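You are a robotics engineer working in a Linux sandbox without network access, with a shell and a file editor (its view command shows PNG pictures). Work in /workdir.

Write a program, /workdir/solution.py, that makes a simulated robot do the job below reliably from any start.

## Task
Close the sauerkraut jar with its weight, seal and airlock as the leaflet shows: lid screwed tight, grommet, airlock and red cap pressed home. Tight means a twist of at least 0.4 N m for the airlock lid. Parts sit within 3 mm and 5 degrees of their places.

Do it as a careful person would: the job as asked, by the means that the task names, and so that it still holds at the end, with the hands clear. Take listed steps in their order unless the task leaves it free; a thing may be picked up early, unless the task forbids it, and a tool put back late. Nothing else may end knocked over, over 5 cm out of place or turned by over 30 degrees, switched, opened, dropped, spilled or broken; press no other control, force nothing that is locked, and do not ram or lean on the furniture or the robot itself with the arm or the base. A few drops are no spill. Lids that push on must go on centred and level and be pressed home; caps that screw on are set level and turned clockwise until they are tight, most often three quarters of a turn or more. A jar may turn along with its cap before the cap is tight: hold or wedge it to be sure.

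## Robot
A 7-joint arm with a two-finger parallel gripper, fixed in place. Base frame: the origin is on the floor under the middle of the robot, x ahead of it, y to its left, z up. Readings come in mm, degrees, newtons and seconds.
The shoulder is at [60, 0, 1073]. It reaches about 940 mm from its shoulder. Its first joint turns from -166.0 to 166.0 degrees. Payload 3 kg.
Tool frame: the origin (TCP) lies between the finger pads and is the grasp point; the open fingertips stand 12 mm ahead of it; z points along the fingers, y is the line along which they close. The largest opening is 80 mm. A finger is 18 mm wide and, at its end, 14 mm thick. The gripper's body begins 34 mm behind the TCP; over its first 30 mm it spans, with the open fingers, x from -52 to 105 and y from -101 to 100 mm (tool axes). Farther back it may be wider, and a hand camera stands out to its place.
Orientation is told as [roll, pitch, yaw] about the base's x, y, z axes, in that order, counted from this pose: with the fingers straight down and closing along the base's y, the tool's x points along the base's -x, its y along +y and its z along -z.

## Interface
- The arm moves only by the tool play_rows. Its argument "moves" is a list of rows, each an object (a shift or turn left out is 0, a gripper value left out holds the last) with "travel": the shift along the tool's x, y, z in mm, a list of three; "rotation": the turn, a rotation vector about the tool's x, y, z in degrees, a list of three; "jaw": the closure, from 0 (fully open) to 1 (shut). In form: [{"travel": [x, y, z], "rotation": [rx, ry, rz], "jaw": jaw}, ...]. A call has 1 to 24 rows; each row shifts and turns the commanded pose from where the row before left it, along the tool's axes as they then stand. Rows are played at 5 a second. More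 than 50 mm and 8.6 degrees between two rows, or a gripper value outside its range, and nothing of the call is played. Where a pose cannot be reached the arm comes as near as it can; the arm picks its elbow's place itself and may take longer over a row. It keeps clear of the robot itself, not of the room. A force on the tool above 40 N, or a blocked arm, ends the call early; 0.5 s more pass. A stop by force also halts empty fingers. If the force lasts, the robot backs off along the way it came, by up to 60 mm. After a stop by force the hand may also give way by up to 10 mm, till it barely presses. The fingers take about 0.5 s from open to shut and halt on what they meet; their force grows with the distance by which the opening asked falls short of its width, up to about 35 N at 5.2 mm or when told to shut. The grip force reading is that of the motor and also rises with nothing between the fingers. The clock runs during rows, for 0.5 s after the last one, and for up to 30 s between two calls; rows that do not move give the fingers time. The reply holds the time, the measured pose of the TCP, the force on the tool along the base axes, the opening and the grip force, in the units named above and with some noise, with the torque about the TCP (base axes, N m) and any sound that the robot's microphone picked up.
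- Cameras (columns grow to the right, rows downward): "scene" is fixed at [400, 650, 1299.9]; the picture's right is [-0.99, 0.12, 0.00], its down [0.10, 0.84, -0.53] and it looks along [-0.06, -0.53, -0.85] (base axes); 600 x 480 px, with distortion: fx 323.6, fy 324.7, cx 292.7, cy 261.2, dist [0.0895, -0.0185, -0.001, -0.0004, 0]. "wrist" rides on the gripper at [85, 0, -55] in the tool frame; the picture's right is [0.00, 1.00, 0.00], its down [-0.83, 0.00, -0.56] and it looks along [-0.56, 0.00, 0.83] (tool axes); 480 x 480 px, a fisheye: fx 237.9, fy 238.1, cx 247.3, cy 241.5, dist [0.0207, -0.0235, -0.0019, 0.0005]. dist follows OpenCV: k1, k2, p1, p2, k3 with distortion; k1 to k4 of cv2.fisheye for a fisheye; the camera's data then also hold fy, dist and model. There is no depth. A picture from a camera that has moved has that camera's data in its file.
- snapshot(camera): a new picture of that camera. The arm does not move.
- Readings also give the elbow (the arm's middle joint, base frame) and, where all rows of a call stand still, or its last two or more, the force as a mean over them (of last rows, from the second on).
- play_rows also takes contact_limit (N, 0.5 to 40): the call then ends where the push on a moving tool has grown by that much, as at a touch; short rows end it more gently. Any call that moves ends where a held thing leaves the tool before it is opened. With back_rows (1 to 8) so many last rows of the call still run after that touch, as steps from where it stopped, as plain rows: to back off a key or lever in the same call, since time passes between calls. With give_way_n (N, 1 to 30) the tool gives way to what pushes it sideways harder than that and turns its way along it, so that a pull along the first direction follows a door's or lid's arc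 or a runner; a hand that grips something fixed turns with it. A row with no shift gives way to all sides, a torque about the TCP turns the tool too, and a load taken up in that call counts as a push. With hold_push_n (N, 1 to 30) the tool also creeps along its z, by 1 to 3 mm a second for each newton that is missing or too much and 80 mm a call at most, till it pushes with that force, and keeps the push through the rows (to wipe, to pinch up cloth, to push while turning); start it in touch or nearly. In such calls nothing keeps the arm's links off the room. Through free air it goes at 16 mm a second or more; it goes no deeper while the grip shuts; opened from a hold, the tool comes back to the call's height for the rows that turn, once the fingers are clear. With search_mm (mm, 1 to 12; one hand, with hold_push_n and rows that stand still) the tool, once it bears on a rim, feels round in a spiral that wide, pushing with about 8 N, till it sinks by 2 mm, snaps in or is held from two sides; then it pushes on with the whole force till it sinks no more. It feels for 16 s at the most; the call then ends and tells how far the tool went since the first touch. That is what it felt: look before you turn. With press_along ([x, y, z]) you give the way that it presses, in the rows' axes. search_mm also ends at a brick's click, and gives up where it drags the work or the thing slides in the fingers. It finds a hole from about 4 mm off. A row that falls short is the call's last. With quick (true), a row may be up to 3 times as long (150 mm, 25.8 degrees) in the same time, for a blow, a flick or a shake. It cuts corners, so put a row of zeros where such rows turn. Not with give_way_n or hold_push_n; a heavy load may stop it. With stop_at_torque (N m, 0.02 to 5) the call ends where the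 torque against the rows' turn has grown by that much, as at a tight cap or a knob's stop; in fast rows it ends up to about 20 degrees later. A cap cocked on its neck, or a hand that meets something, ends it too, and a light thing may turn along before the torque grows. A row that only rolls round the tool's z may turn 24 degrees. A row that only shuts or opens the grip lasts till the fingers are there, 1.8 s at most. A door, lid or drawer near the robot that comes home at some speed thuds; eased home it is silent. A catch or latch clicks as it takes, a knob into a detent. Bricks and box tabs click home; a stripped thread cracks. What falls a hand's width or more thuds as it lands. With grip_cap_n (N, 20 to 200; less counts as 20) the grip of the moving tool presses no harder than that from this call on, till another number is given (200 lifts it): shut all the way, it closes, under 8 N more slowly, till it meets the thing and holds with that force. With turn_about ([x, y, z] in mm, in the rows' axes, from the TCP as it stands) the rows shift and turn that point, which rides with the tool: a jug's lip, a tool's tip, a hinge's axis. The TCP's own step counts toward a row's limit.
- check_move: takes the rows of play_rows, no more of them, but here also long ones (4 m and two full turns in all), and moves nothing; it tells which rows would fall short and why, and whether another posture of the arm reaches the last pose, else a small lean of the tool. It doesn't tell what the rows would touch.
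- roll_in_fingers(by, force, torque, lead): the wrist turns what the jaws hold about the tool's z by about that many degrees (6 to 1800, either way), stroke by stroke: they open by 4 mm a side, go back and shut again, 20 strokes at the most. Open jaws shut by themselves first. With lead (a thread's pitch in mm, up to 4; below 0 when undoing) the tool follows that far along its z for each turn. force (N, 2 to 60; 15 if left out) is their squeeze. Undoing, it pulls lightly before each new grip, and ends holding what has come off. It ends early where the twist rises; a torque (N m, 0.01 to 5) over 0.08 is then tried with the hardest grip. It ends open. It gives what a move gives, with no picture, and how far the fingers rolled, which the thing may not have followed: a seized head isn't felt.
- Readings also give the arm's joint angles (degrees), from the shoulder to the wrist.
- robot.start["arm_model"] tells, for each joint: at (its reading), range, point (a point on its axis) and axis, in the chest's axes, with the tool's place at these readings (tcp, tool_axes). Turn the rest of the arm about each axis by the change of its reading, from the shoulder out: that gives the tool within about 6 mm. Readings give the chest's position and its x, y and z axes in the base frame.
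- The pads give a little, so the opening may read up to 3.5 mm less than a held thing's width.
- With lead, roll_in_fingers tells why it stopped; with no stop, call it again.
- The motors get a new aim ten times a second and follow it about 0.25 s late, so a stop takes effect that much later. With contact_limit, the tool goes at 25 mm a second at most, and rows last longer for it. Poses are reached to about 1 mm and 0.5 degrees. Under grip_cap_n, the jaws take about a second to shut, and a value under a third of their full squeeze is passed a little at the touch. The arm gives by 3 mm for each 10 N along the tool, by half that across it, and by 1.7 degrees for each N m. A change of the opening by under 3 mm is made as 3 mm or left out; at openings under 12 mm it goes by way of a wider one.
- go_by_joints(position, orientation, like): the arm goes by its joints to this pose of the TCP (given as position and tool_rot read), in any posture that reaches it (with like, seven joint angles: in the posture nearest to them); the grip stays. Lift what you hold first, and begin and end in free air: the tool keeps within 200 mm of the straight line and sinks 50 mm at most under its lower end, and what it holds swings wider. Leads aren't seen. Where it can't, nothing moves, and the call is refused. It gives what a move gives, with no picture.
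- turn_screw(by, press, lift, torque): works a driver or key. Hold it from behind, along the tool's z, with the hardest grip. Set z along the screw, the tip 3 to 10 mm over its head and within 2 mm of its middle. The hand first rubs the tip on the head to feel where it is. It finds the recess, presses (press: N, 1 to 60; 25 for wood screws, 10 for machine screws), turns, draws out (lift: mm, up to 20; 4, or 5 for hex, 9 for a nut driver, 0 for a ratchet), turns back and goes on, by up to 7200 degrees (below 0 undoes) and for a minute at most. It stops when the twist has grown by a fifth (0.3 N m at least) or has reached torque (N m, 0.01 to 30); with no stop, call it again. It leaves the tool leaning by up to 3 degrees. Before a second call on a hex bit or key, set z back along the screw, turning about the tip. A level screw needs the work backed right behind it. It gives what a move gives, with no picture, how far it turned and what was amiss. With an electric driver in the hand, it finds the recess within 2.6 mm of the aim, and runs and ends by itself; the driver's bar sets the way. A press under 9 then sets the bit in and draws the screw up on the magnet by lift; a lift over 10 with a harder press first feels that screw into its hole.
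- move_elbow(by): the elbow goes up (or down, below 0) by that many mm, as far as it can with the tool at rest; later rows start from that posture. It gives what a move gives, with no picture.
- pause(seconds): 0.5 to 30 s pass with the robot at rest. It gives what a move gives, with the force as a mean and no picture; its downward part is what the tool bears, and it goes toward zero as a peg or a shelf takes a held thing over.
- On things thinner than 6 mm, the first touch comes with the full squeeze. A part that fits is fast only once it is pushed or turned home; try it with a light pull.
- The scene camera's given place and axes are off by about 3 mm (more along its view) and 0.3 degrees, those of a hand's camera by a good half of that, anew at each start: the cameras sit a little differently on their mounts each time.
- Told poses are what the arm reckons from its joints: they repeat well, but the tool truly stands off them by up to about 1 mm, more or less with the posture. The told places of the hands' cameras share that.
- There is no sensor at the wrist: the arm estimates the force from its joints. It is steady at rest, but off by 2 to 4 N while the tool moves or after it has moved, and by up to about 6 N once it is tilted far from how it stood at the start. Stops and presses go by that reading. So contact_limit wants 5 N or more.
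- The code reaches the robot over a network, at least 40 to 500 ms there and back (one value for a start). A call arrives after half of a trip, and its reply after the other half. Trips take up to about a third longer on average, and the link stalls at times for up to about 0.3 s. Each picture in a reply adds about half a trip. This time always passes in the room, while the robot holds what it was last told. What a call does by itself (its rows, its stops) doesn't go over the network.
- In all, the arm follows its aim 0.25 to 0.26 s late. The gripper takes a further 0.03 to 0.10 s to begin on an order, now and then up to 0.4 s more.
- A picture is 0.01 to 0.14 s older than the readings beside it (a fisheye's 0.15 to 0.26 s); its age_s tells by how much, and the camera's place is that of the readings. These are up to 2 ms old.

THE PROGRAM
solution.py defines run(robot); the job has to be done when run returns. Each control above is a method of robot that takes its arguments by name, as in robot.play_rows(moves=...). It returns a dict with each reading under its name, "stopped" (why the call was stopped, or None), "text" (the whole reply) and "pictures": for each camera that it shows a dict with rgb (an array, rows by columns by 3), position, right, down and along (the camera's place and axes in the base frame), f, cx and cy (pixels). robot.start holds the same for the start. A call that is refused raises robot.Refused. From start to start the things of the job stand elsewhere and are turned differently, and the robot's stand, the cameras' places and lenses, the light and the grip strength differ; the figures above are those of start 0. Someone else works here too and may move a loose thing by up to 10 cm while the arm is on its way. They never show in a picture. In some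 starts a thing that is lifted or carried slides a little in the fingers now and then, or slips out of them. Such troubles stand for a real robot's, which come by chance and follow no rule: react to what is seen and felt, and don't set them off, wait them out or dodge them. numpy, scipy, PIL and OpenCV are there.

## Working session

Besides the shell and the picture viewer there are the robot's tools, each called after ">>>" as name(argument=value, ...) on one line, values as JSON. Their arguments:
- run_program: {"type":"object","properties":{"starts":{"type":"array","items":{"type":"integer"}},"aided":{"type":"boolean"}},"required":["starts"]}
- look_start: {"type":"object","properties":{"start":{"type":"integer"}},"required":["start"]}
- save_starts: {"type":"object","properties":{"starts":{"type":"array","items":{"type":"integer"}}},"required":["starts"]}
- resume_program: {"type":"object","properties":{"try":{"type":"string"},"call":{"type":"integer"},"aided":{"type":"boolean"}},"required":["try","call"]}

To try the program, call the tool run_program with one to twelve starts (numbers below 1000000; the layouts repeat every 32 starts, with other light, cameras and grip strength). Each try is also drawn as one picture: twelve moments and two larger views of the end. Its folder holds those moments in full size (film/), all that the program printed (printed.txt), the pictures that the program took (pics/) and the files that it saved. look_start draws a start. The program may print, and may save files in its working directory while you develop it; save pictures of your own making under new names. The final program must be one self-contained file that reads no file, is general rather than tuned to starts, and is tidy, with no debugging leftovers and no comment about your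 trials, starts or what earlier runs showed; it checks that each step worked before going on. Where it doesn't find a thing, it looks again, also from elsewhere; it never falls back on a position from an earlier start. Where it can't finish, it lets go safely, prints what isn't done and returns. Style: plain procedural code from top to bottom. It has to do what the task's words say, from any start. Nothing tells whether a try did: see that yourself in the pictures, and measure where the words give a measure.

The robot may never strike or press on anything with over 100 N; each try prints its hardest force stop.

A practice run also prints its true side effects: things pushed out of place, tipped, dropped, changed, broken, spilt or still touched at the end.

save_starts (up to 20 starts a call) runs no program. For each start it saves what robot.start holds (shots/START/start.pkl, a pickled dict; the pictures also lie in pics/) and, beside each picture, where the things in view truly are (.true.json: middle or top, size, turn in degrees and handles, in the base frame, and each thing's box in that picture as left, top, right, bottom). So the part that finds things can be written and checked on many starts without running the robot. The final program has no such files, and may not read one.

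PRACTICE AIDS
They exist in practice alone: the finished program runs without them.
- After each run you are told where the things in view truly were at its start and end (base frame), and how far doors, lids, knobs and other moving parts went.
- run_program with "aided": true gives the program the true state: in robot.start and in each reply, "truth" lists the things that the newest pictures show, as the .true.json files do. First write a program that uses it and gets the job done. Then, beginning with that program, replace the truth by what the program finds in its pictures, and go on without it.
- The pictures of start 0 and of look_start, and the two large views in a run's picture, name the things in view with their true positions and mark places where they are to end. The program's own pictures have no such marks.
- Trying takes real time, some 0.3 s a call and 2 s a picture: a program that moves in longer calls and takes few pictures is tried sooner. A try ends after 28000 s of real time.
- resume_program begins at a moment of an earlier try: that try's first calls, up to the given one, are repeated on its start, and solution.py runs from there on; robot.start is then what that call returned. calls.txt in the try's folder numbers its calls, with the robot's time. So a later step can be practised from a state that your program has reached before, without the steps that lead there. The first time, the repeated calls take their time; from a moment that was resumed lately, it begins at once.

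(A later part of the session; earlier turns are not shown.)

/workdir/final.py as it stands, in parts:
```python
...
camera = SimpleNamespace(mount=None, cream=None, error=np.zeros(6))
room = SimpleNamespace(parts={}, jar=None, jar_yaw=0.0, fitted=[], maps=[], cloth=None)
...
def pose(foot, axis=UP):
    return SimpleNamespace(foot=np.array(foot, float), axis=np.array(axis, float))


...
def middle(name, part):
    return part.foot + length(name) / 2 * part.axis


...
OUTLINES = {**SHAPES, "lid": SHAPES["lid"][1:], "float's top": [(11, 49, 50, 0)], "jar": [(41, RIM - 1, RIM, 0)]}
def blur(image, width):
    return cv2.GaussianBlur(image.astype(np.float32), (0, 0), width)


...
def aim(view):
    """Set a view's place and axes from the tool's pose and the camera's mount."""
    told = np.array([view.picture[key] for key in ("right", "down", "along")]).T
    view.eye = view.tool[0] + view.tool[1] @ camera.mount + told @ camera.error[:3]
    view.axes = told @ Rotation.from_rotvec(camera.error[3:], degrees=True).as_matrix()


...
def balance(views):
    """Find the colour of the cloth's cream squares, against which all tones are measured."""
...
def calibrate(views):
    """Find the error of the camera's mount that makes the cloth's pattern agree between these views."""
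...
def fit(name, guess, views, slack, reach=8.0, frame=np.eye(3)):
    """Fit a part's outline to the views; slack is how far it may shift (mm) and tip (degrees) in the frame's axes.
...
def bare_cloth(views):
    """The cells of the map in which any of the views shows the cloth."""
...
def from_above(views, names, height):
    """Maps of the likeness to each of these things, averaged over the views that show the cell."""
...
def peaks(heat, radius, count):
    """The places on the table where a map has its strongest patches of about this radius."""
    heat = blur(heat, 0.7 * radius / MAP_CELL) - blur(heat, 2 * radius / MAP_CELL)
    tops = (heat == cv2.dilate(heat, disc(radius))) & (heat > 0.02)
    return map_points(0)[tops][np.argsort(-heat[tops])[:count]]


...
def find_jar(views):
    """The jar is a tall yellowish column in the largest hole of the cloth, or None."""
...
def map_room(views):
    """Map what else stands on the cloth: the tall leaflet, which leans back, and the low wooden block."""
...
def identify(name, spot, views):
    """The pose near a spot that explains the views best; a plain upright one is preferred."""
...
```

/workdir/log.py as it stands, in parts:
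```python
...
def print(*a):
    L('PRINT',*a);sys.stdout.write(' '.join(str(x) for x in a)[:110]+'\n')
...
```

```bash
cd /workdir; cat p1_base.py; cat p2_plan.py
```

```text
"""Close the sauerkraut jar: weight, seal, lid, grommet, airlock body, float, cap.

Lengths are in mm, angles in degrees, forces in N; positions are in the base frame.
"""
from itertools import product
from types import SimpleNamespace

import cv2
import numpy as np
from scipy.spatial.transform import Rotation

TABLE = 740.0
TRAVEL = 1100.0
UP = np.array([0.0, 0.0, 1.0])
TOOL_DOWN = np.diag([-1.0, 1.0, -1.0])
MAP_CORNER, MAP_CELL, MAP_SIZE = np.array([-500.0, -700.0]), 4.0, 475
RIM = 176.0

# Each part as coaxial tubes: outer radius, bottom, top, inner radius.
SHAPES = {
    "weight": [(35, 0, 12, 0), (10.5, 12, 36, 0)],
    "seal": [(36, 0, 10, 33), (41.5, 10, 13, 33)],
    "lid": [(46.5, 0, 20, 0), (25, 20, 37, 0)],
    "grommet": [(7, 0, 9, 0), (12, 9, 19, 0)],
    "body": [(4, 0, 20, 0), (11, 20, 23, 0), (17, 23, 84, 0)],
    "float": [(11, 0, 50, 0)],
    "cap": [(20, 0, 13, 0)],
}
# Where the fingertips go, measured from the part's foot, and the opening at which they hold it.
GRIPS = {"weight": (24, 21.5), "seal": (3, 7.5), "lid": (22.5, 49), "grommet": (10.5, 22.5),
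         "body": (44, 33), "float": (38.5, 21), "cap": (1.5, 38.5)}
# The height above the table at which each part's foot belongs.
SEATS = {"weight": 126.0, "seal": 166.0, "lid": 162.5, "grommet": 191.5, "body": 192.0, "float": 218.0, "cap": 266.5}
# The height of the foot when the part is let go, how far off that may be, and the height of its opening's rim.
RESTS = {"weight": (126, 25, 176), "seal": (172, 8, 176), "lid": (171.5, 4, 180), "grommet": (191.5, 4, 199.5),
         "body": (193.7, 3.7, 210.5), "float": (237.5, 15, 276), "cap": (267, 4.5, 276)}
# When a part counts as put on: the least score, and how far aside, how high and how tilted it may be.
LEEWAY = {"weight": (0.35, 3, 8, 8), "seal": (0.45, 3, 4, 5), "lid": (0.45, 4, 14, 7), "grommet": (0.4, 3, 9, 12),
          "body": (0.3, 5, 8, 10), "float": (0.4, 5, 8, 10), "cap": (0.4, 4, 9, 15)}
# The tilts at which a part can rest. Cups show the same outline either way up.
TILTS = {"weight": [0, 90, 140, 180], "seal": [0, 95, 180], "lid": [0], "grommet": [0, 58, 90, 180],
         "body": [90, 180], "float": [0, 90], "cap": [0, 90]}
CUPS = ["float", "cap"]
PUSH_FITS = ["grommet", "body", "cap"]

now = SimpleNamespace(robot=None, reply=None, held=None, gripped=None, snaps=0)
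arm = SimpleNamespace()
dice = np.random.default_rng(0)
camera = SimpleNamespace(mount=None, cream=None, error=np.zeros(6))
room = SimpleNamespace(parts={}, jar=None, jar_yaw=0.0, fitted=[], maps=[], cloth=None)


class Trouble(Exception):
    """A step went wrong in a way that another attempt may put right."""


# ---------------------------------------------------------------- geometry

def unit(v):
    return v / np.linalg.norm(v, axis=-1, keepdims=True)


def turn(axis, degrees):
    return Rotation.from_rotvec(np.radians(degrees) * np.asarray(axis, float)).as_matrix()


def heading(degrees):
    return turn(UP, degrees)[..., 0]


def azimuth(v):
    return np.degrees(np.arctan2(v[1], v[0]))


def angle_between(a, b):
    return np.degrees(np.arccos(np.clip(a @ b, -1, 1)))


def least_turn(a, b):
    """The smallest rotation that takes direction a to direction b."""
    return Rotation.align_vectors([b], [a])[0].as_matrix()


def pose(foot, axis=UP):
    return SimpleNamespace(foot=np.array(foot, float), axis=np.array(axis, float))


def columns(rows):
    return [np.array(column) for column in zip(*rows)]


def length(name):
    return SHAPES[name][-1][2]


def middle(name, part):
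    return part.foot + length(name) / 2 * part.axis


def seat(name):
    return pose(room.jar + SEATS[name] * UP)


def tool_axes(yaw, lean=0.0):
    """Fingers down, camera looking toward yaw; a positive lean points the fingers that way too."""
    return turn(UP, yaw) @ turn([0, 1, 0], -lean) @ TOOL_DOWN


# ---------------------------------------------------------------- moving

def act(call, **arguments):
    """Call the robot. A push fit snaps as it takes and pops as it lets go, so the sounds tell how many hold."""
    now.reply = getattr(now.robot, call)(**arguments)
    heard = now.reply.get("heard") or ""
    now.snaps += heard.count("snap") - heard.count("pop")
    return now.reply


def tool_pose():
    told = Rotation.from_euler("xyz", now.reply["tool_rot"], degrees=True).as_matrix()
    return np.array(now.reply["position"], float), told @ TOOL_DOWN


def move(goal, axes=None, step=40.0, **limits):
    """Go straight to a pose. Returns why the arm stopped early, or None."""
    place, old = tool_pose()
    spin = Rotation.from_matrix(old.T @ (old if axes is None else axes)).as_rotvec(degrees=True)
    count = int(np.ceil(max(1, np.linalg.norm(goal - place) / step, np.linalg.norm(spin) / 8)))
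    rows = []
    for k in range(count):
        row_axes = old @ Rotation.from_rotvec(spin * k / count, degrees=True).as_matrix()
        rows.append({"travel": (row_axes.T @ (goal - place) / count).tolist(),
                     "rotation": (spin / count).tolist()})
    for k in range(0, count, 24):
        if act("play_rows", moves=rows[k:k + 24], **limits)["stopped"]:
            return now.reply["stopped"]
    return None


def rise(height, **limits):
    return move(tool_pose()[0] + height * UP, **limits)


def set_jaws(opening, **limits):
    act("play_rows", moves=[{"jaw": float(np.clip(1 - opening / 80, 0, 1))}], **limits)
    return now.reply["opening"]


# ---------------------------------------------------------------- the arm's model

def learn_arm(start):
    """Keep the joint axes, and cover the arm's links with balls that include a safety margin."""
    model, chest = start["arm_model"], np.array(start["chest position"])
    arm.at = np.array(model["at"])
    arm.low, arm.high = np.array(model["range"]).T
    arm.points, arm.axes = np.array(model["point"]) + chest, unit(np.array(model["axis"]))
    arm.tcp, arm.tool = np.array(model["tcp"]) + chest, np.array(model["tool_axes"]).T
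    elbow, wrist, flange = arm.points[[3, 4, 6]]
    forearm, hinge, spindle = arm.axes[4:]
    out = unit(np.cross(spindle, np.cross(flange - wrist, spindle)))
    balls = [(3, elbow + 50 * side * arm.axes[3], 60) for side in (-1, 1)]
    balls += [(4, wrist - back * forearm + side * hinge, radius) for back, side, radius in (
        (310, 0, 60), (250, 0, 58), (200, 20, 54), (160, 55, 42), (115, 80, 36), (60, 85, 42),
        (0, 80, 52), (0, 40, 52))]
    balls += [(5, wrist + far * out + down * spindle, 49) for far, down in (
        (0, 0), (45, 0), (88, -30), (88, 15), (88, 55))]
    arm.balls = [(link, centre, radius + 10) for link, centre, radius in balls]


def hand_balls(opening):
    """Rows of x, y, z, radius in the tool frame, margins included; the fingers come first."""
    balls = [(x, side * (opening / 2 + out), z, radius) for side in (-1, 1) for x, out, z, radius in (
        (-6, 3.5, 9, 3.5), (6, 3.5, 9, 3.5), (-6, 10.5, 9, 3.5), (6, 10.5, 9, 3.5),
        (-3, 7, 1, 7.5), (3, 7, 1, 7.5), (0, 8, -10, 10.5), (0, 14, -24, 14))]
    balls += [(0, y, -54, 25) for y in range(-81, 82, 27)]
    balls += [(0, y, -76, 36) for y in range(-70, 71, 35)]
    balls += [(-40, y, z, 17) for y in (-14, 14) for z in (-54, -80)]
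    balls += [(93, 0, -65, 29), (55, 0, -88, 17), (0, 0, -120, 52), (0, -62, -122, 36), (0, 70, -112, 30)]
    return np.array(balls, float)


def forward(joints):
    """Tool poses, and each link's motion since the start, for rows of joint angles."""
    axes, shift, links = np.tile(np.eye(3), (len(joints), 1, 1)), np.zeros((len(joints), 3)), []
    for j in range(7):
        step = turn(arm.axes[j], joints[:, j, None] - arm.at[j])
        shift = shift + np.einsum("nij,nj->ni", axes, arm.points[j] - step @ arm.points[j])
        axes = axes @ step
        links.append((axes, shift))
    return axes @ arm.tcp + shift, axes @ arm.tool, links


def inverse(places, axes, joints, rounds):
    """The nearest joint angles that give these poses, and the errors that remain."""
    for _ in range(rounds):
        at, facing, links = forward(joints)
        error = np.hstack([places - at, 200 * Rotation.from_matrix(axes @ facing.swapaxes(1, 2)).as_rotvec()])
        jacobian = np.zeros((len(joints), 6, 7))
        for j, (link_axes, shift) in enumerate(links):
            line = link_axes @ arm.axes[j]
            jacobian[:, :3, j] = np.cross(line, at - link_axes @ arm.points[j] - shift)
            jacobian[:, 3:, j] = 200 * line
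        pull = np.linalg.solve(jacobian @ jacobian.swapaxes(1, 2) + 100 * np.eye(6), error[..., None])
        change = np.degrees(jacobian.swapaxes(1, 2) @ pull)[..., 0]
        change /= np.maximum(1, abs(change).max(axis=1, keepdims=True) / 25)
        joints = np.clip(joints + change, arm.low + 3, arm.high - 3)
    return joints, np.linalg.norm(error, axis=1)


# ---------------------------------------------------------------- keeping clear

def solid(foot, axes, outer, low, high, inner=0, half=(0, 0)):
    """A tube, or with half sizes a box with round corners, along the third of its axes."""
    return foot, axes, outer, low, high, inner, np.array(half)


def solids_of(name, part):
    return [solid(part.foot, least_turn(UP, part.axis), *tube) for tube in SHAPES[name]]


def stack_top():
    return max([RIM] + [SEATS[name] + length(name) for name in room.fitted])


def obstacles(without=None, loose=True):
    """The parts, the jar and its holder."""
    parts = {**(room.parts if loose else {}), **{name: seat(name) for name in room.fitted}}
    solids = [piece for name, part in parts.items() if name != without for piece in solids_of(name, part)]
    if room.jar is not None:
        axes = turn(UP, room.jar_yaw)
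        solids += [solid(room.jar, axes, 0, 0, 8, half=(71, 84)), solid(room.jar, axes, 0, 0, 41, half=(62, 62)),
                   solid(room.jar, axes, 26, 0, 135, half=(19, 19)), solid(room.jar, axes, 54, 135, 150, 38),
                   solid(room.jar, axes, 43, 150, RIM, 38)]
    return solids


def gaps(points, solids, floor=TABLE):
    """Distances from points to the table, to these solids and to all that is on the map."""
    gap = points[..., 2] - floor
    for foot, axes, outer, low, high, inner, half in solids:
        local = (points - foot) @ axes
        radius = np.hypot(*np.moveaxis(np.maximum(abs(local[..., :2]) - half, 0), -1, 0))
        aside = np.maximum(radius - outer, inner - radius)
        beyond = np.maximum(low - local[..., 2], local[..., 2] - high)
        gap = np.minimum(gap, np.hypot(np.maximum(aside, 0), np.maximum(beyond, 0)))
    for distances, height, lean in room.maps:
        level = np.minimum(points[..., 2:] - TABLE, height)
        aside = distances[cell_of(points - level * lean)] / np.sqrt(1 + lean @ lean)
        gap = np.minimum(gap, np.hypot(aside, points[..., 2] - TABLE - level[..., 0]))
    return gap


def hand_gap(places, axes, balls, solids):
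    """The least room that the hand has at each pose. The fingers need less of it than the rest."""
    points = places[:, None] + balls[:, :3] @ axes.swapaxes(1, 2)
    points[:, :16] += UP
    gap = gaps(points, solids) - balls[:, 3]
    gap[:, :16] *= np.where(gap[:, :16] > 0, 6, 1)
    return gap.min(axis=1)


def descents(places, axes, balls, solids, hover, ways):
    """For each pose, where to hover before it, and the least room that the hand has on its way down."""
    rises, rooms = [hover * (0 * places + UP if way == "plumb" else -axes[:, :, 2]) for way in ways], []
    for rise in rises:
        path = [share * rise for share in np.linspace(0, 1, 10)] + [rise + up * UP for up in range(8, 240, 8)]
        rooms.append(np.min([hand_gap(places + shift, axes, balls, solids) for shift in path], axis=0))
    slanted = rooms[-1] > rooms[0] + 2
    return places + np.where(slanted[:, None], rises[-1], rises[0]), np.where(slanted, rooms[-1], rooms[0])


def wrist_gap(places, axes, solids):
    """A quick estimate of the room, or else the reach, that the wrist has to spare at each pose."""
    along, flange = axes[:, :, 2], places - 207 * axes[:, :, 2]
    wrist = flange + 88 * unit(np.cross(along, np.cross(arm.points[0] - flange, along)))
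    return np.minimum(gaps(wrist, solids) - 59, 717 - np.linalg.norm(wrist - arm.points[0], axis=1))


def arm_gap(joints, balls, solids):
    places, axes, links = forward(joints)
    points = np.stack([links[link][0] @ centre + links[link][1] for link, centre, _ in arm.balls], axis=1)
    gap = gaps(points, solids) - [radius for _, _, radius in arm.balls]
    return np.minimum(gap.min(axis=1), hand_gap(places, axes, balls, solids))


def follow(joints, places, axes, balls, solids, steps):
    """Try straight moves on the model: the joints at their ends, and the least room on the way."""
    first, facing, _ = forward(joints)
    spin = Rotation.from_matrix(axes @ facing.swapaxes(1, 2)).as_rotvec()
    least = np.where(np.linalg.norm(spin, axis=1) > np.radians(165), -100, np.inf)
    for share in np.arange(1, steps + 1) / steps:
        before = joints
        joints, error = inverse(first + share * (places - first),
                                Rotation.from_rotvec(share * spin).as_matrix() @ facing, joints, 4)
        failed = (error > 2) | (abs(joints - before).max(axis=1) > 35) | (joints[:, 3] < 28)
        least = np.minimum(least, np.where(failed, -100, arm_gap(joints, balls, solids)))
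    return joints, least


def overhead(places, axes):
    """Places at travelling height over these, drawn in toward the shoulder as far as the reach needs."""
    high = np.column_stack([places[:, :2], np.maximum(places[:, 2], TRAVEL)])
    wrist = high - 207 * axes[:, :, 2] - arm.points[0]
    flat = np.linalg.norm(wrist[:, :2], axis=1)
    most = np.sqrt(np.maximum(765 ** 2 - wrist[:, 2] ** 2, 1))
    high[:, :2] -= unit(wrist[:, :2]) * np.maximum(flat - most, 0)[:, None]
    return high


def tightness(gap):
    return 40 * np.exp(-np.maximum(gap, 0) / 8)


def best_few(costs, gap, count):
    order = np.argsort(costs + tightness(gap))
    return order[gap[order] > 0][:count]


def plan(poses, balls, solids, hover, ways=("plumb", "slanted"), most=70):
    """Routes from overhead down to poses given as (place, axes, cost), the best route first.

    Each pose is tried from the present posture, and from postures with the elbow swung aside.
    """
    if not poses:
        return []
    places, axes, costs = columns(poses)
    rough = costs + 3 * np.maximum(15 - wrist_gap(places, axes, solids), 0)
    hovers, room_left = places.copy(), hand_gap(places, axes, balls, solids)
    order = best_few(rough, room_left, 4 * most)
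    if len(order):
        hovers[order], room_left[order] = descents(places[order], axes[order], balls, solids, hover, ways)
        order = order[best_few(rough[order], room_left[order], most)]
    if not len(order):
        return []
    present = np.array(now.reply["joint angles"])
    high = overhead(hovers[order], axes[order])
    direct, direct_gap = follow(np.tile(present, (len(order), 1)), high, axes[order], balls, solids, 14)
    swings = np.repeat([0, -35, 35, -70, 70], len(order))
    index = np.tile(order, 5)
    bearing = azimuth((places[index] - arm.points[0]).T)
    roll = (bearing - azimuth(axes[index, :, 1].T) + 90 + 225) % 360 - 225
    seeds = np.column_stack([bearing - 0.6 * swings, 0 * swings + 35, swings, 0 * swings + 90,
                             -0.6 * swings, 0 * swings + 55, roll])
    swung, error = inverse(np.tile(high, (5, 1)), axes[index], seeds, 25)
    swung_gap = np.where(error < 2, np.inf, -100)
    for share in np.linspace(0.1, 1, 8):
        between = present + share * (swung - present)
        sagging = forward(between)[0][:, 2] < min(TRAVEL, tool_pose()[0][2]) - 15
        swung_gap = np.minimum(swung_gap, np.where(sagging, -100, arm_gap(between, balls, solids)))
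    index = np.concatenate([order, index])
    top, least = np.vstack([direct, swung]), np.concatenate([direct_gap, swung_gap])
    by_joints = np.arange(len(top)) >= len(order)
    joints, gap = follow(top, hovers[index], axes[index], balls, solids, 10)
    joints, last_gap = follow(joints, places[index], axes[index], balls, solids, 3)
    least = np.min([least, gap, last_gap, room_left[index]], axis=0)
    slack = np.minimum(joints - arm.low, arm.high - joints).min(axis=1)
    total = (costs[index] + tightness(least) + 20 * np.exp(-slack / 10) + 4 * by_joints
             + 15 * np.exp(-(joints[:, 3] - 28) / 12) + 0.01 * abs(top - present).sum(axis=1)
             + 0.2 * np.maximum(abs(top[:, 2]) - 30, 0))
    return [SimpleNamespace(choice=index[k], place=places[index[k]], axes=axes[index[k]], hover=hovers[index[k]],
                            posture=top[k] if by_joints[k] else None, joints=joints[k], gap=least[k], cost=total[k])
            for k in np.argsort(total) if least[k] > 0]


def travel(goal, axes=None, **options):
    """Move through what should be free air. Returns whether the arm got there."""
    stopped = move(goal, axes, **options)
    if stopped:
        raise Trouble(stopped)
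    return np.linalg.norm(tool_pose()[0] - goal) < 5


def go_overhead():
    place, axes = tool_pose()
    if place[2] < TABLE + stack_top() + 40:
        travel(place + 40 * UP, step=15)
    if place[2] < TRAVEL - 5:
        travel(overhead(tool_pose()[0][None], axes[None])[0])


def swing_to(place, axes, posture):
    angles = Rotation.from_matrix(axes @ TOOL_DOWN).as_euler("xyz", degrees=True)
    try:
        act("go_by_joints", position=place.tolist(), orientation=angles.tolist(), like=posture.tolist())
    except now.robot.Refused:
        return False
    if now.reply["stopped"]:
        raise Trouble(now.reply["stopped"])
    return True


def take_posture(joints):
    places, axes, _ = forward(np.array([joints], float))
    return swing_to(places[0], axes[0], np.array(joints, float))


def come_to_front():
    """Bring round a hand that starts behind the shoulder. If the camera's mast is in the way, pass inside it."""
    x, y, _ = tool_pose()[0] - arm.points[0]
    side = np.sign(y)
    ready = [70 * side, -15, 0, 125, 0, 70, 0]
    if x < 0 and not take_posture(ready):
        away = np.add(now.reply["joint angles"], [35 * side, 0, 0, 0, 0, 0, 0])
        folded = [[bearing * side, -60, 0, 110, 0, 130, 0] for bearing in (160, 70)]
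        if not all(take_posture(joints) for joints in (away, *folded, ready)):
            raise Trouble("the arm cannot get round the camera's mast")


def take_route(routes):
    """Travel to the hovering place of the first of these routes that the arm manages."""
    for route in routes[:1] + [route for route in routes[1:] if route.posture is not None][:8]:
        high = overhead(route.hover[None], route.axes[None])[0]
        arrived = travel(high, route.axes) if route.posture is None else swing_to(high, route.axes, route.posture)
        if arrived and travel(route.hover, route.axes, step=40 if route.gap > 12 else 12):
            return route
        go_overhead()
    raise Trouble("there is no clear way")


def go_to(poses, opening, hover=1.0, without=None, way="plumb"):
    go_overhead()
    return take_route(plan(poses, hand_balls(opening), obstacles(without), hover, [way]))
```

```bash
cd /workdir; cat t64.py; cat build.sh; cat log.py; ls runs/072_start77031 runs/072_start77031/pics | head -40
```

```text
import json,glob,sys,numpy as np,cv2
from PIL import Image
run=sys.argv[1]; c=np.array([float(sys.argv[2]),float(sys.argv[3]),float(sys.argv[4])])
times={}
for l in open(f'{run}/calls.txt'):
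    p=l.split(); times[int(p[0])]=p[1]
g=np.arange(-100,100,1.0)
X,Y=np.meshgrid(c[0]+g,c[1]-g)
P=np.dstack([X,Y,0*X+c[2]])
tiles=[]
for f in sorted(glob.glob(f'{run}/pics/*_wrist.json')):
    d=json.load(open(f)); A=np.array([d['right'],d['down'],d['along']]).T
    x,y,z=np.moveaxis((P-d['position'])@A,-1,0)
    a=np.hypot(x,y)+1e-6; ang=np.arctan2(a,z)
    if ang[100,100]>0.85: continue
    s=ang*np.polyval([*d['dist'][::-1],1],ang**2)/a
    m=np.dstack([d['cx']+d['f']*s*x,d['cy']+d['fy']*s*y]).astype(np.float32)
    im=np.array(Image.open(f.replace('.json','.png')).convert('RGB'))
    t=cv2.remap(im,m,None,cv2.INTER_LINEAR)
    n=int(f.split('/')[-1][:3])
    cv2.putText(t,f"{n} {times.get(n,'')}s",(2,14),0,0.5,(0,0,255),2)
    cv2.drawMarker(t,(100,100),(0,255,0),0,8)
    tiles.append(t)
while len(tiles)%8: tiles.append(0*tiles[0])
Image.fromarray(np.vstack([np.hstack(tiles[k:k+8]) for k in range(0,len(tiles),8)])).save('tmp/blk.png')
print(len(tiles))
cd /workdir; cat p1_base.py p2_plan.py p3_vision.py p4_steps.py > final.py
if [ "$1" = final ]; then cp final.py solution.py; else cat final.py log.py $1 > solution.py; fi; python -c "import solution"


# ======== development logging
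import pickle,time,functools,sys
np.set_printoptions(precision=1,suppress=True,linewidth=220)
_T={};_n=[0];_calls=[0];_lines=[];_events=[]
def L(*a):
    _lines.append(f"[{_calls[0]} {now.reply['clock']:.0f}s] "+' '.join(' '.join(str(x) for x in a).split(' ')).replace('  ',' '));open('log.txt','w').write('\n'.join(_lines)+'\n')
def print(*a):
    L('PRINT',*a);sys.stdout.write(' '.join(str(x) for x in a)[:110]+'\n')
def _tr(r):
    for t in r.get('truth',[]):
        if t['name'].split()[-1]!='jar' or 'kraut' in t['name']:_T[t['name'].split()[-1]]=t
def _err(n,part):
    if n not in _T or part is None:return ''
    t=_T[n];c=middle(n,part) if n!='jar' else part.foot+92*UP
    return f"err {c-t['centre']} tilt {angle_between(part.axis,UP):.1f}/{t['tilt']}"
def _cur():return (loose_parts()+['cap'])[0]
def _rel(n):return (np.array(_T[n]['centre'])-[*_T.get('jar',_T[n])['centre'][:2],0]).astype(int) if n in _T else ''
_act=act
def act(call,**a):
    _calls[0]+=1
    try:r=_act(call,**a)
    except now.robot.Refused as e:L('REFUSED',call,str(e)[:200]);raise
    _tr(r);n=_cur()
    if r['stopped'] or r.get('heard') or _verbose[0] or 'hold_push_n' in a:
        L(' .',np.array(r['position']),'F',np.array(r['ft_force']),'Tz',r['torque'][2],r['opening'],_rel(n),_T.get(n,{}).get('tilt'),
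          {k:v for k,v in a.items() if k in('hold_push_n','search_mm')} or '',('HEARD '+r['heard']) if r.get('heard') else '',('STOP '+r['stopped'][11:70]) if r['stopped'] else '')
    return r
_verbose=[None]
class _R:
    def __init__(s,r):s.r=r
    def __getattr__(s,k):return getattr(s.r,k)
    def snapshot(s,camera):
        r=s.r.snapshot(camera=camera);_calls[0]+=1;_tr(r);_n[0]+=1
        r['reply']={k:v for k,v in now.reply.items() if k!='pictures'};r['T']=dict(_T);r['state']=_state()
        pickle.dump(r,open(f'v{_n[0]:03}.pkl','wb'));return r
def _state():
    return dict(camera=dict(vars(camera)),room={k:(v.copy() if hasattr(v,'copy') else v) for k,v in vars(room).items() if k not in('maps','cloth')},held=now.held,now={k:v for k,v in vars(now).items() if k not in('robot','reply')})
def _wrap(name,after):
    f=globals()[name]
    def g(*a,**k):
        t=time.process_time();r=f(*a,**k);after(r,a,time.process_time()-t);return r
    globals()[name]=g
def _mark(name):
    f=globals()[name]
    def g(*a,**k):
        L('>>',name,*[x for x in a if isinstance(x,str)]);pickle.dump((_state(),room.maps,room.cloth,_T,vars(arm),now.reply['joint angles']),open(f's{_calls[0]:03}.pkl','wb'))
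        if name in('turn_lid',):_verbose[0]=1
        try:return f(*a,**k)
        finally:_verbose[0]=None
    globals()[name]=g
_fit=fit
def fit(name,guess,views,*a,**k):
    r=_fit(name,guess,views,*a,**k);who=sys._getframe(1).f_code.co_name
    if who!='identify':L(' fit',who,name,f'v{_n[0]} score {r.score:.2f} moved',r.foot-guess.foot,f'{angle_between(r.axis,guess.axis):.1f}deg',_err(name,r))
    return r
_wrap('find_parts',lambda r,a,t:L(f' found v{_n[0]}',*[f"{chr(10)+' '*16 if len(a[1])>4 else ''}{n} {p.score:.2f} {middle(n,p).round()} {_err(n,p)}" for n,p in r.items() if n==a[0][0] or len(a[1])>4]))
_wrap('plan',lambda r,a,t:L(f' plan {t:.1f}s n={len(r)}',*([f'cost {r[0].cost:.0f} gap {r[0].gap:.0f} slant {angle_between(r[0].axes[:,2],-UP):.0f} joints {r[0].posture is not None}',r[0].joints.round()] if r else [])))
_wrap('circle_jar',lambda r,a,t:L(' cal',np.round(camera.error*10),camera.mount))
_wrap('watch_for_slide',lambda r,a,t:L(' held',a[0],'slide',middle(a[0],now.held)-middle(a[0],now.gripped[0]),f'{angle_between(now.held.axis,now.gripped[0].axis):.1f}deg',now.reply['opening'],_err(a[0],in_room(now.held))))
_wrap('set_jaws',lambda r,a,t:a[0]==0 and L(' shut',r,now.reply['finger_force']))
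_wrap('travel',lambda r,a,t:r or L(' SHORT',a[0],now.reply['position'],now.reply['joint angles']))
_wrap('turn_lid',lambda r,a,t:L(f' twist {r:.2f}'))
_let=let_go
def let_go(n,*w):
    L('>> let_go',n,f'foot {in_room(now.held).foot-room.jar}',_err(n,in_room(now.held)),'true',_rel(n));_let(n,*w)
_wrap('open_end_as_foot',lambda r,a,t:L(' ends',a[0],'flipped' if r is not a[1] else 'kept',_err(a[0],r)))
for _f in('assemble','pick','shove','put_on','press_home','screw_lid','put_down','turn_lid','back_off'):_mark(_f)
_run=run
def run(robot):
    _tr(robot.start);now.reply=robot.start;t=time.time()
    try:_run(_R(robot))
    finally:
        L('END real',round(time.time()-t),'cpu',round(time.process_time()),'snaps',now.snaps,*[f"{n}{_rel(n)}{t['tilt']}" for n,t in _T.items() if n in SHAPES])
runs/072_start77031:
calls.txt
film
film.png
pics
printed.txt
solution.py

runs/072_start77031/pics:
000_scene.json
000_scene.png
000_wrist.json
000_wrist.png
006_wrist.json
006_wrist.png
011_wrist.json
011_wrist.png
016_wrist.json
016_wrist.png
021_wrist.json
021_wrist.png
028_wrist.json
028_wrist.png
031_wrist.json
031_wrist.png
035_wrist.json
035_wrist.png
039_wrist.json
039_wrist.png
045_wrist.json
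045_wrist.png
050_wrist.json
050_wrist.png
055_wrist.json
055_wrist.png
062_wrist.json
062_wrist.png
070_wrist.json
070_wrist.png
079_wrist.json
```

```bash
cd /workdir; cat runs/072_start77031/pics/006_wrist.json; echo; ls runs/072_start77031/pics/*wrist.png | sed 's/.*\///; s/_wrist.png//' | tr '\n' ' '; echo; sed -n '1,12p;290,372p' runs/072_start77031/calls.txt | cut -c1-170; cat snaps.py
```

```text
{"position": [402.5, -197.4, 1206.4], "right": [0.4977, 0.8673, -0.0023], "down": [0.7177, -0.4104, 0.5625], "along": [0.4869, -0.2816, -0.8268], "f": 237.9, "cx": 247.3, "cy": 241.5, "fy": 238.1, "dist": [0.0207, -0.0235, -0.0019, 0.0005], "model": "fisheye", "age_s": 0.172}
000 006 011 016 021 028 031 035 039 045 050 055 062 070 079 084 092 109 115 123 130 138 148 162 168 174 181 189 194 201 214 220 329 335 341 346 353 359 366 372 379 385 391 396 403 409 414 419 423 427 432 439 447 451 468 474 482 486 496 503 510 514 524 531 538 542 549 563 568 574 581 589 609 614 630 636 642 648 655 659 667 680 685 691 697 705 709 716 729 734 752 756 
1 0.9 s play_rows
2 2.8 s play_rows
3 3.8 s play_rows
4 5.1 s pause
5 5.4 s snapshot
6 9.1 s play_rows
7 10.9 s play_rows
8 12.2 s pause
9 12.4 s snapshot
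10 15.5 s play_rows
11 16.5 s play_rows
12 17.8 s pause
290 482.3 s play_rows
291 483.6 s pause
292 483.9 s snapshot
293 485.4 s play_rows
294 486.4 s play_rows
295 491.4 s play_rows
296 492.9 s play_rows
297 494.2 s pause
298 494.5 s snapshot
299 496.3 s play_rows
300 498.4 s play_rows
301 500.0 s play_rows
302 501.3 s pause
303 501.6 s snapshot
304 504.8 s play_rows
305 505.8 s play_rows
306 508.1 s play_rows
307 510.1 s play_rows
308 511.4 s pause
309 511.6 s snapshot
310 513.2 s play_rows
311 515.0 s play_rows
312 517.6 s play_rows
313 519.0 s play_rows
314 520.3 s pause
315 520.6 s snapshot
316 524.9 s play_rows
317 533.3 s play_rows
318 536.4 s play_rows
319 538.3 s play_rows
320 539.6 s pause
321 539.9 s snapshot
322 541.5 s play_rows
323 543.2 s play_rows
324 546.1 s play_rows
325 547.6 s play_rows
326 548.9 s pause
327 549.1 s snapshot
328 552.6 s play_rows
329 560.2 s play_rows
330 563.1 s play_rows
331 564.9 s play_rows
332 566.2 s pause
333 566.5 s snapshot
334 568.1 s play_rows
335 569.9 s play_rows
336 572.5 s play_rows
337 574.2 s play_rows
338 575.5 s pause
339 575.8 s snapshot
340 579.3 s play_rows
341 580.3 s play_rows
342 582.8 s play_rows
343 584.2 s play_rows
344 585.5 s pause
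345 585.8 s snapshot
346 587.4 s play_rows
347 589.2 s play_rows
348 591.4 s play_rows
349 592.7 s pause
350 593.0 s snapshot
351 596.0 s play_rows
352 597.0 s play_rows
353 599.0 s play_rows
354 600.8 s play_rows
355 602.1 s pause
356 602.4 s snapshot
357 604.0 s play_rows
358 605.6 s play_rows
359 608.7 s play_rows
360 610.8 s play_rows
361 612.1 s pause
362 612.4 s snapshot
363 616.2 s play_rows
364 620.7 s play_rows
365 621.7 s play_rows
366 623.0 s pause
367 623.3 s snapshot
368 626.0 s play_rows
369 627.0 s play_rows
370 628.3 s pause
371 628.6 s snapshot
372 632.3 s play_rows
# snaps.py run first last : montage of the wrist pictures number first..last with their calls
import glob,json,sys
from PIL import Image,ImageDraw
run='runs/'+sys.argv[1];a,b=int(sys.argv[2]),int(sys.argv[3])
calls=[l.split() for l in open(run+'/calls.txt')]
snaps=[c for c in calls if c[3]=='snapshot']
pics=sorted(glob.glob(run+'/pics/*_wrist.json'))[1:]
sel=list(zip(snaps,pics))[a:b];n=4
W=Image.new('RGB',(480*n,480*((len(sel)+n-1)//n)))
for k,(c,p) in enumerate(sel):
    d=json.load(open(p)); print(a+k,c[0],c[1],p[-14:-5],d['position'])
    im=Image.open(p[:-4]+'png').convert('RGB');ImageDraw.Draw(im).text((5,5),f'{a+k} call {c[0]}')
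    W.paste(im,(480*(k%n),480*(k//n)))
W.save('tmp/m.png')
```

View /workdir/runs/072_start77031/pics/000_scene.png

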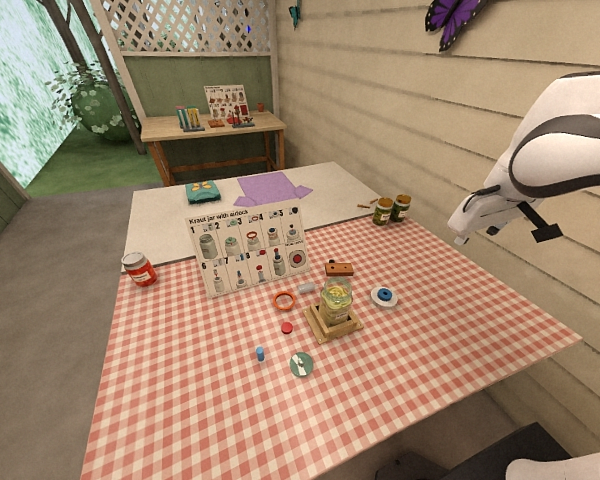

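```bash
cd /workdir; cat > offv.py <<'EOF'
# offline views from a run's pictures
import json,glob,sys,importlib,numpy as np
from PIL import Image
from types import SimpleNamespace
import final as S
M=np.array([[0,1,0],[-0.829,0,-0.559],[-0.559,0,0.829]]).T
def load(f,top=176,opening=80):
    d=json.load(open(f)); d['rgb']=np.array(Image.open(f[:-4]+'png').convert('RGB'))
    told=np.array([d['right'],d['down'],d['along']]).T
    axes=told@np.linalg.inv(M); place=np.array(d['position'])-axes@[85,0,-55]
    red,green,blue=np.moveaxis(np.log(S.blur(d['rgb'],0.7)+6),-1,0)
    v=SimpleNamespace(picture=d,tool=(place,axes),opening=opening,stack_top=top,red=red-green,blue=blue-green,light=red,likeness={})
    S.camera.mount=np.array([85.,0,-55]); S.aim(v); return v
def files(run): return sorted(glob.glob(f'{run}/pics/*_wrist.json'))[1:]
def survey(run):
    S.camera.error=np.zeros(6); S.room.jar=None; S.room.fitted=[]; S.room.maps=[]
    F=files(run); views=[load(f) for f in F[:4]]; k=4
    S.balance(views); S.room.jar=S.find_jar(views)
    if S.room.jar is None:
        views+=[load(f) for f in F[4:9]]; k=9; S.balance(views); S.room.jar=S.find_jar(views)
    for _ in range(2):
        c=[load(f) for f in F[k:k+4]]; k+=4; S.calibrate(c)
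        rim=S.fit("jar",S.pose(S.room.jar),c,(20,20,0.5,0,0,0),25); rim=S.fit("jar",rim,c,(5,5,4,0,0,0),4)
        S.room.jar=np.array([*rim.foot[:2],S.TABLE])
        if rim.score>0.22:
            st=S.RIM/(S.RIM+rim.foot[2]-S.TABLE)-1; S.camera.error[:3]+=st*(c[0].eye-S.room.jar)@c[0].axes; break
    views+=c+[load(f) for f in F[k:k+3]]
    for v in views:S.aim(v)
    S.map_room(views)
    return views
EOF
cat > t70.py <<'EOF'
from offv import *
np.set_printoptions(precision=1,suppress=True)
run='runs/072_start77031'
views=survey(run); print(S.room.jar)
heat=S.from_above(views,['grommet'],16)[0]
for spot in S.peaks(heat*S.room.cloth,12,8):
    p=S.identify('grommet',spot,views); print(spot,None if p is None else (round(p.score,2),S.middle('grommet',p),p.axis))
bare=S.bare_cloth(views)
im=np.dstack([heat*255*2,S.room.cloth*80,bare*160]).clip(0,255).astype(np.uint8)
Image.fromarray(im[::-1]).resize((950,950),0).save('tmp/m.png')
F=files(run)
for i in range(31,46,1):
    print(i,json.load(open(F[i]))['position'])
EOF
python t70.py
```

```text
[595.3 199.7 740. ]
[838.  66. 740.] (np.float64(0.33), array([839.3,  65.7, 750.6]), array([-0.6,  0.6,  0.5]))
[ 986. -390.  740.] (np.float64(0.4), array([ 995.6, -405.2,  750.9]), array([0.2, 0.8, 0.5]))
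[1006. -298.  740.] (np.float64(0.33), array([1003.2, -310.8,  750.8]), array([0.1, 0.8, 0.5]))
[490. 358. 740.] (np.float64(0.03), array([492.6, 359.2, 749.5]), array([ 0., -0., -1.]))
[558. 454. 740.] (np.float64(0.03), array([555.5, 462.8, 751. ]), array([0.2, 0.8, 0.5]))
[746.  38. 740.] (np.float64(0.01), array([752.9,  28.7, 751.1]), array([0.5, 0.7, 0.5]))
[590.  -6. 740.] (np.float64(0.01), array([596.6, -11.9, 751.1]), array([ 0.8, -0.2,  0.5]))
[802.  86. 740.] (np.float64(0.05), array([807.9,  76.4, 776. ]), array([-1. , -0.3,  0. ]))
31 [680.1, 200.8, 1088.0]
32 [521.4, 157.8, 1088.3]
33 [775.6, -292.6, 1008.6]
34 [775.8, -291.8, 1009.1]
35 [818.5, -220.8, 948.3]
36 [754.3, -327.1, 1009.4]
37 [819.0, -219.5, 947.2]
38 [754.7, -325.6, 1007.6]
39 [817.4, -220.4, 947.0]
40 [755.5, -327.5, 1007.4]
41 [778.2, -292.7, 1009.3]
42 [777.7, -293.4, 1011.5]
43 [819.3, -223.1, 948.8]
44 [755.3, -329.0, 1009.2]
45 [774.8, -299.1, 1156.7]
```

View /workdir/tmp/m.png

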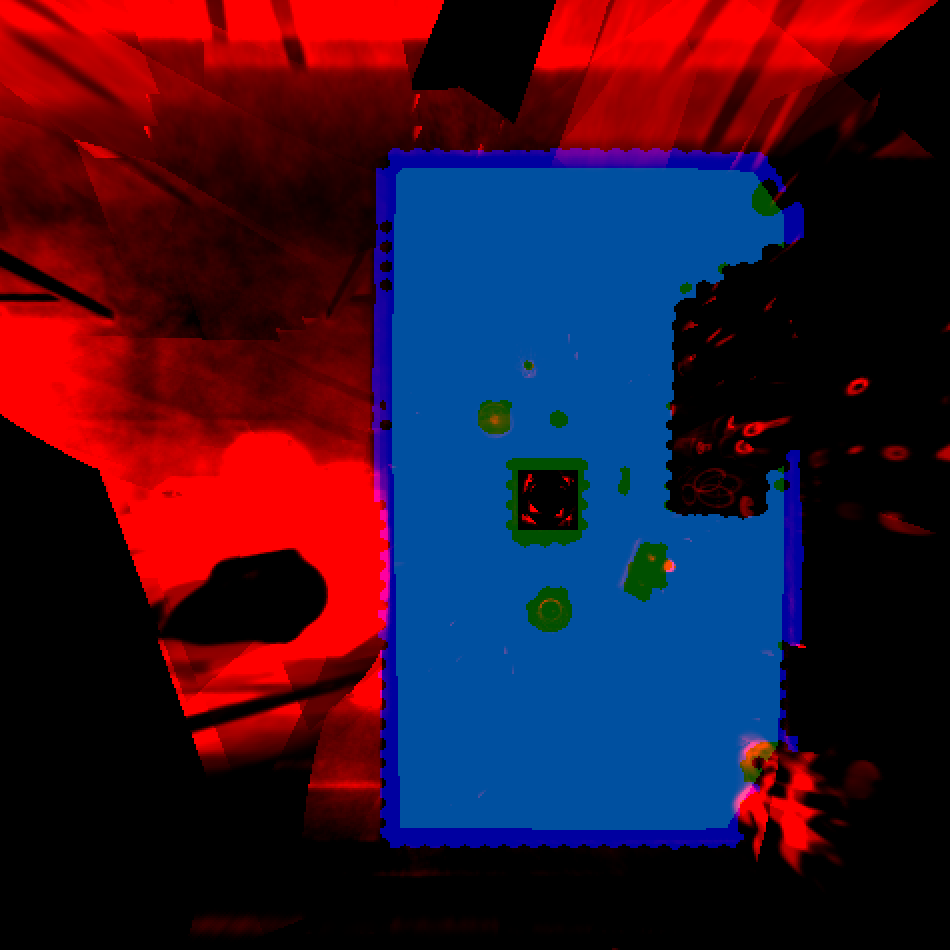

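```bash
cd /workdir; ls shots | wc -l; ls shots/7 shots/7/pics; python - <<'EOF'
import json,glob,numpy as np
names={}
for s in range(32):
    T={}
    for f in glob.glob(f'shots/{s}/pics/*.true.json'):
        d=json.load(open(f)); d=d if isinstance(d,list) else d.get('things',d)
        for t in d: T[t['name']]=t
    for n,t in T.items():
        c=t.get('centre') or t.get('top')
        names.setdefault(n,[]).append(c)
for n,c in names.items():
    c=np.array(c); r=np.hypot(c[:,0]-60,c[:,1]); print(n,len(c),'r',r.min().round(),r.max().round(),'x',c[:,0].min(),c[:,0].max(),'y',c[:,1].min(),c[:,1].max())
EOF
nproc
```

```text
101
shots/7:
pics
start.pkl

shots/7/pics:
000_scene.json
000_scene.png
000_scene.true.json
000_wrist.json
000_wrist.png
000_wrist.true.json
glass pickling weight 32 r 392.0 805.0 x 8.0 829.0 y -297.0 749.0
jar seal 32 r 416.0 838.0 x 143.0 805.0 y 0.0 685.0
airlock float 32 r 356.0 828.0 x 243.0 829.0 y 42.0 770.0
airlock lid 32 r 465.0 871.0 x 362.0 868.0 y -354.0 796.0
rubber grommet 31 r 551.0 814.0 x 237.0 873.0 y -172.0 631.0
airlock body 32 r 547.0 843.0 x 500.0 903.0 y -389.0 652.0
airlock cap 32 r 350.0 874.0 x 171.0 819.0 y -105.0 797.0
sauerkraut jar 16 r 535.0 652.0 x 491.0 695.0 y -150.0 421.0
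drying block 1 r 743.0 743.0 x 795.0 795.0 y -110.0 -110.0
2
```

```bash
cd /workdir; cat > t71.py <<'EOF'
import os; os.environ['OMP_NUM_THREADS']='1'; os.environ['OPENBLAS_NUM_THREADS']='1'
from offv import *
import pickle,cv2
cv2.setNumThreads(1)
def truth(s):
    T={}
    for f in glob.glob(f'shots/{s%32}/pics/*.true.json'):
        d=json.load(open(f)); d=d if isinstance(d,list) else d.get('things',d)
        for t in d: T[t['name'].split()[-1]]=np.array(t.get('centre') or t.get('top'))
    return T
def one(run):
    try: views=survey(run)
    except Exception as e: return run,None
    T=truth(int(run.split('start')[-1])); out={}
    for name,heat in zip(S.SHAPES,S.from_above(views,list(S.SHAPES),16)):
        radius=max(t[0] for t in S.OUTLINES[name]); out[name]=[]
        for spot in S.peaks(heat*S.room.cloth,radius,4):
            p=S.identify(name,spot,views)
            if p is not None:
                m=S.middle(name,p); out[name].append((p.score,m,np.linalg.norm(m[:2]-T[name][:2]) if name in T else -1))
    return run,out
if __name__=='__main__':
    from multiprocessing import Pool
    runs=[r for p in sys.argv[1:] for r in sorted(glob.glob(f'runs/{p}_start*'))]
    with Pool(2) as P: R=P.map(one,runs,1)
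    pickle.dump(R,open('tmp/surv.pkl','wb'))
EOF
time timeout 570 python t71.py 058 059 063 072
```

```text
real	7m2.742s
user	13m15.805s
sys	0m29.375s
```

```bash
cd /workdir; cat > t72.py <<'EOF'
import pickle,numpy as np
R=pickle.load(open('tmp/surv.pkl','rb'))
lo={};
for run,out in R:
    if out is None: print(run,'no survey');continue
    for n,c in out.items():
        good=[x for x in c if x[2]<70]; bad=[x for x in c if x[2]>=70]
        g=max([x[0] for x in good],default=0); b=max(bad,key=lambda x:x[0],default=(0,np.zeros(3),0))
        lo.setdefault(n,[]).append(g)
        if b[0]>0.5*g or g<0.35: print(run[5:],n,f'true {g:.2f} false {b[0]:.2f}',b[1].round(),'r',round(np.hypot(b[1][0]-60,b[1][1])),'d',round(b[2]))
for n,g in lo.items(): print(n,np.percentile(g,[0,10,50]).round(2))
EOF
python t72.py
```

```text
058_start10259 grommet true 0.72 false 0.58 [ 993. -574.  753.] r 1095 d 694
058_start10259 body true 0.63 false 0.33 [768. 259. 781.] r 754 d 107
058_start11284 grommet true 0.79 false 0.44 [ 996. -452.  751.] r 1039 d 588
058_start13334 grommet true 0.86 false 0.45 [ 999. -454.  751.] r 1043 d 798
058_start14359 grommet true 0.91 false 0.57 [1215.  261.  751.] r 1184 d 640
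058_start3009 grommet true 0.91 false 0.61 [1095. -631.  752.] r 1212 d 785
058_start4132 grommet true 0.84 false 0.54 [ 996. -622.  753.] r 1124 d 747
058_start6182 grommet true 0.75 false 0.40 [1003. -495.  751.] r 1065 d 651
058_start7207 grommet true 0.38 false 0.39 [ 996. -397.  752.] r 1017 d 490
058_start8209 grommet true 0.81 false 0.64 [ 992. -518.  751.] r 1066 d 380
058_start9234 grommet true 0.87 false 0.59 [1043. -617.  752.] r 1160 d 835
059_start20000 grommet true 0.85 false 0.53 [1053. -306.  753.] r 1039 d 598
059_start21026 grommet true 0.72 false 0.55 [1221.  259.  752.] r 1190 d 699
059_start22019 grommet true 0.93 false 0.58 [1096. -481.  752.] r 1143 d 472
059_start23016 grommet true 0.81 false 0.58 [ 994. -614.  751.] r 1118 d 488
059_start24009 grommet true 0.88 false 0.58 [1047. -616.  751.] r 1164 d 555
059_start26027 grommet true 0.83 false 0.41 [1007. -295.  751.] r 991 d 392
059_start27020 grommet true 0.92 false 0.57 [ 994. -567.  751.] r 1093 d 784
059_start28013 grommet true 0.80 false 0.56 [ 996. -568.  752.] r 1095 d 792
059_start30031 grommet true 0.93 false 0.96 [1069. -146.  751.] r 1020 d 584
059_start31024 grommet true 0.86 false 0.70 [907. 542. 752.] r 1006 d 567
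063_start32024 grommet true 0.87 false 0.86 [898. 539. 750.] r 996 d 642
063_start33049 grommet true 0.75 false 0.43 [1000. -496.  752.] r 1062 d 560
063_start34042 grommet true 0.84 false 0.58 [ 990. -567.  751.] r 1089 d 582
063_start35035 grommet true 0.93 false 0.66 [939. 605. 752.] r 1067 d 505
063_start36028 grommet true 0.93 false 0.88 [901. 545. 752.] r 1002 d 417
063_start37053 grommet true 0.92 false 0.60 [1156.  338.  752.] r 1147 d 655
063_start38046 grommet true 0.90 false 0.82 [917. 549. 752.] r 1018 d 695
063_start39039 grommet true 0.86 false 0.45 [1052. -660.  751.] r 1191 d 648
runs/063_start41006 no survey
072_start70016 grommet true 0.85 false 0.46 [1058. -303.  751.] r 1043 d 598
072_start71009 grommet true 0.93 false 0.58 [1091. -617.  751.] r 1202 d 771
072_start72002 grommet true 0.75 false 0.57 [1212.  266.  752.] r 1183 d 688
072_start73027 grommet true 0.93 false 0.97 [1044. -129.  752.] r 992 d 232
072_start74020 grommet true 0.89 false 0.59 [ 989. -614.  751.] r 1114 d 737
072_start76006 grommet true 0.66 false 0.96 [904. 548. 750.] r 1006 d 598
072_start77031 grommet true 0.33 false 0.40 [ 996. -405.  751.] r 1020 d 498
072_start78024 grommet true 0.85 false 0.59 [ 990. -626.  751.] r 1121 d 498
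072_start79017 grommet true 0.81 false 0.59 [1045. -621.  751.] r 1164 d 559
weight [0.47 0.64 0.74]
seal [0.75 0.79 0.84]
lid [0.78 0.79 0.85]
grommet [0.33 0.72 0.86]
body [0.36 0.55 0.72]
float [0.6  0.71 0.81]
cap [0.57 0.63 0.79]
```

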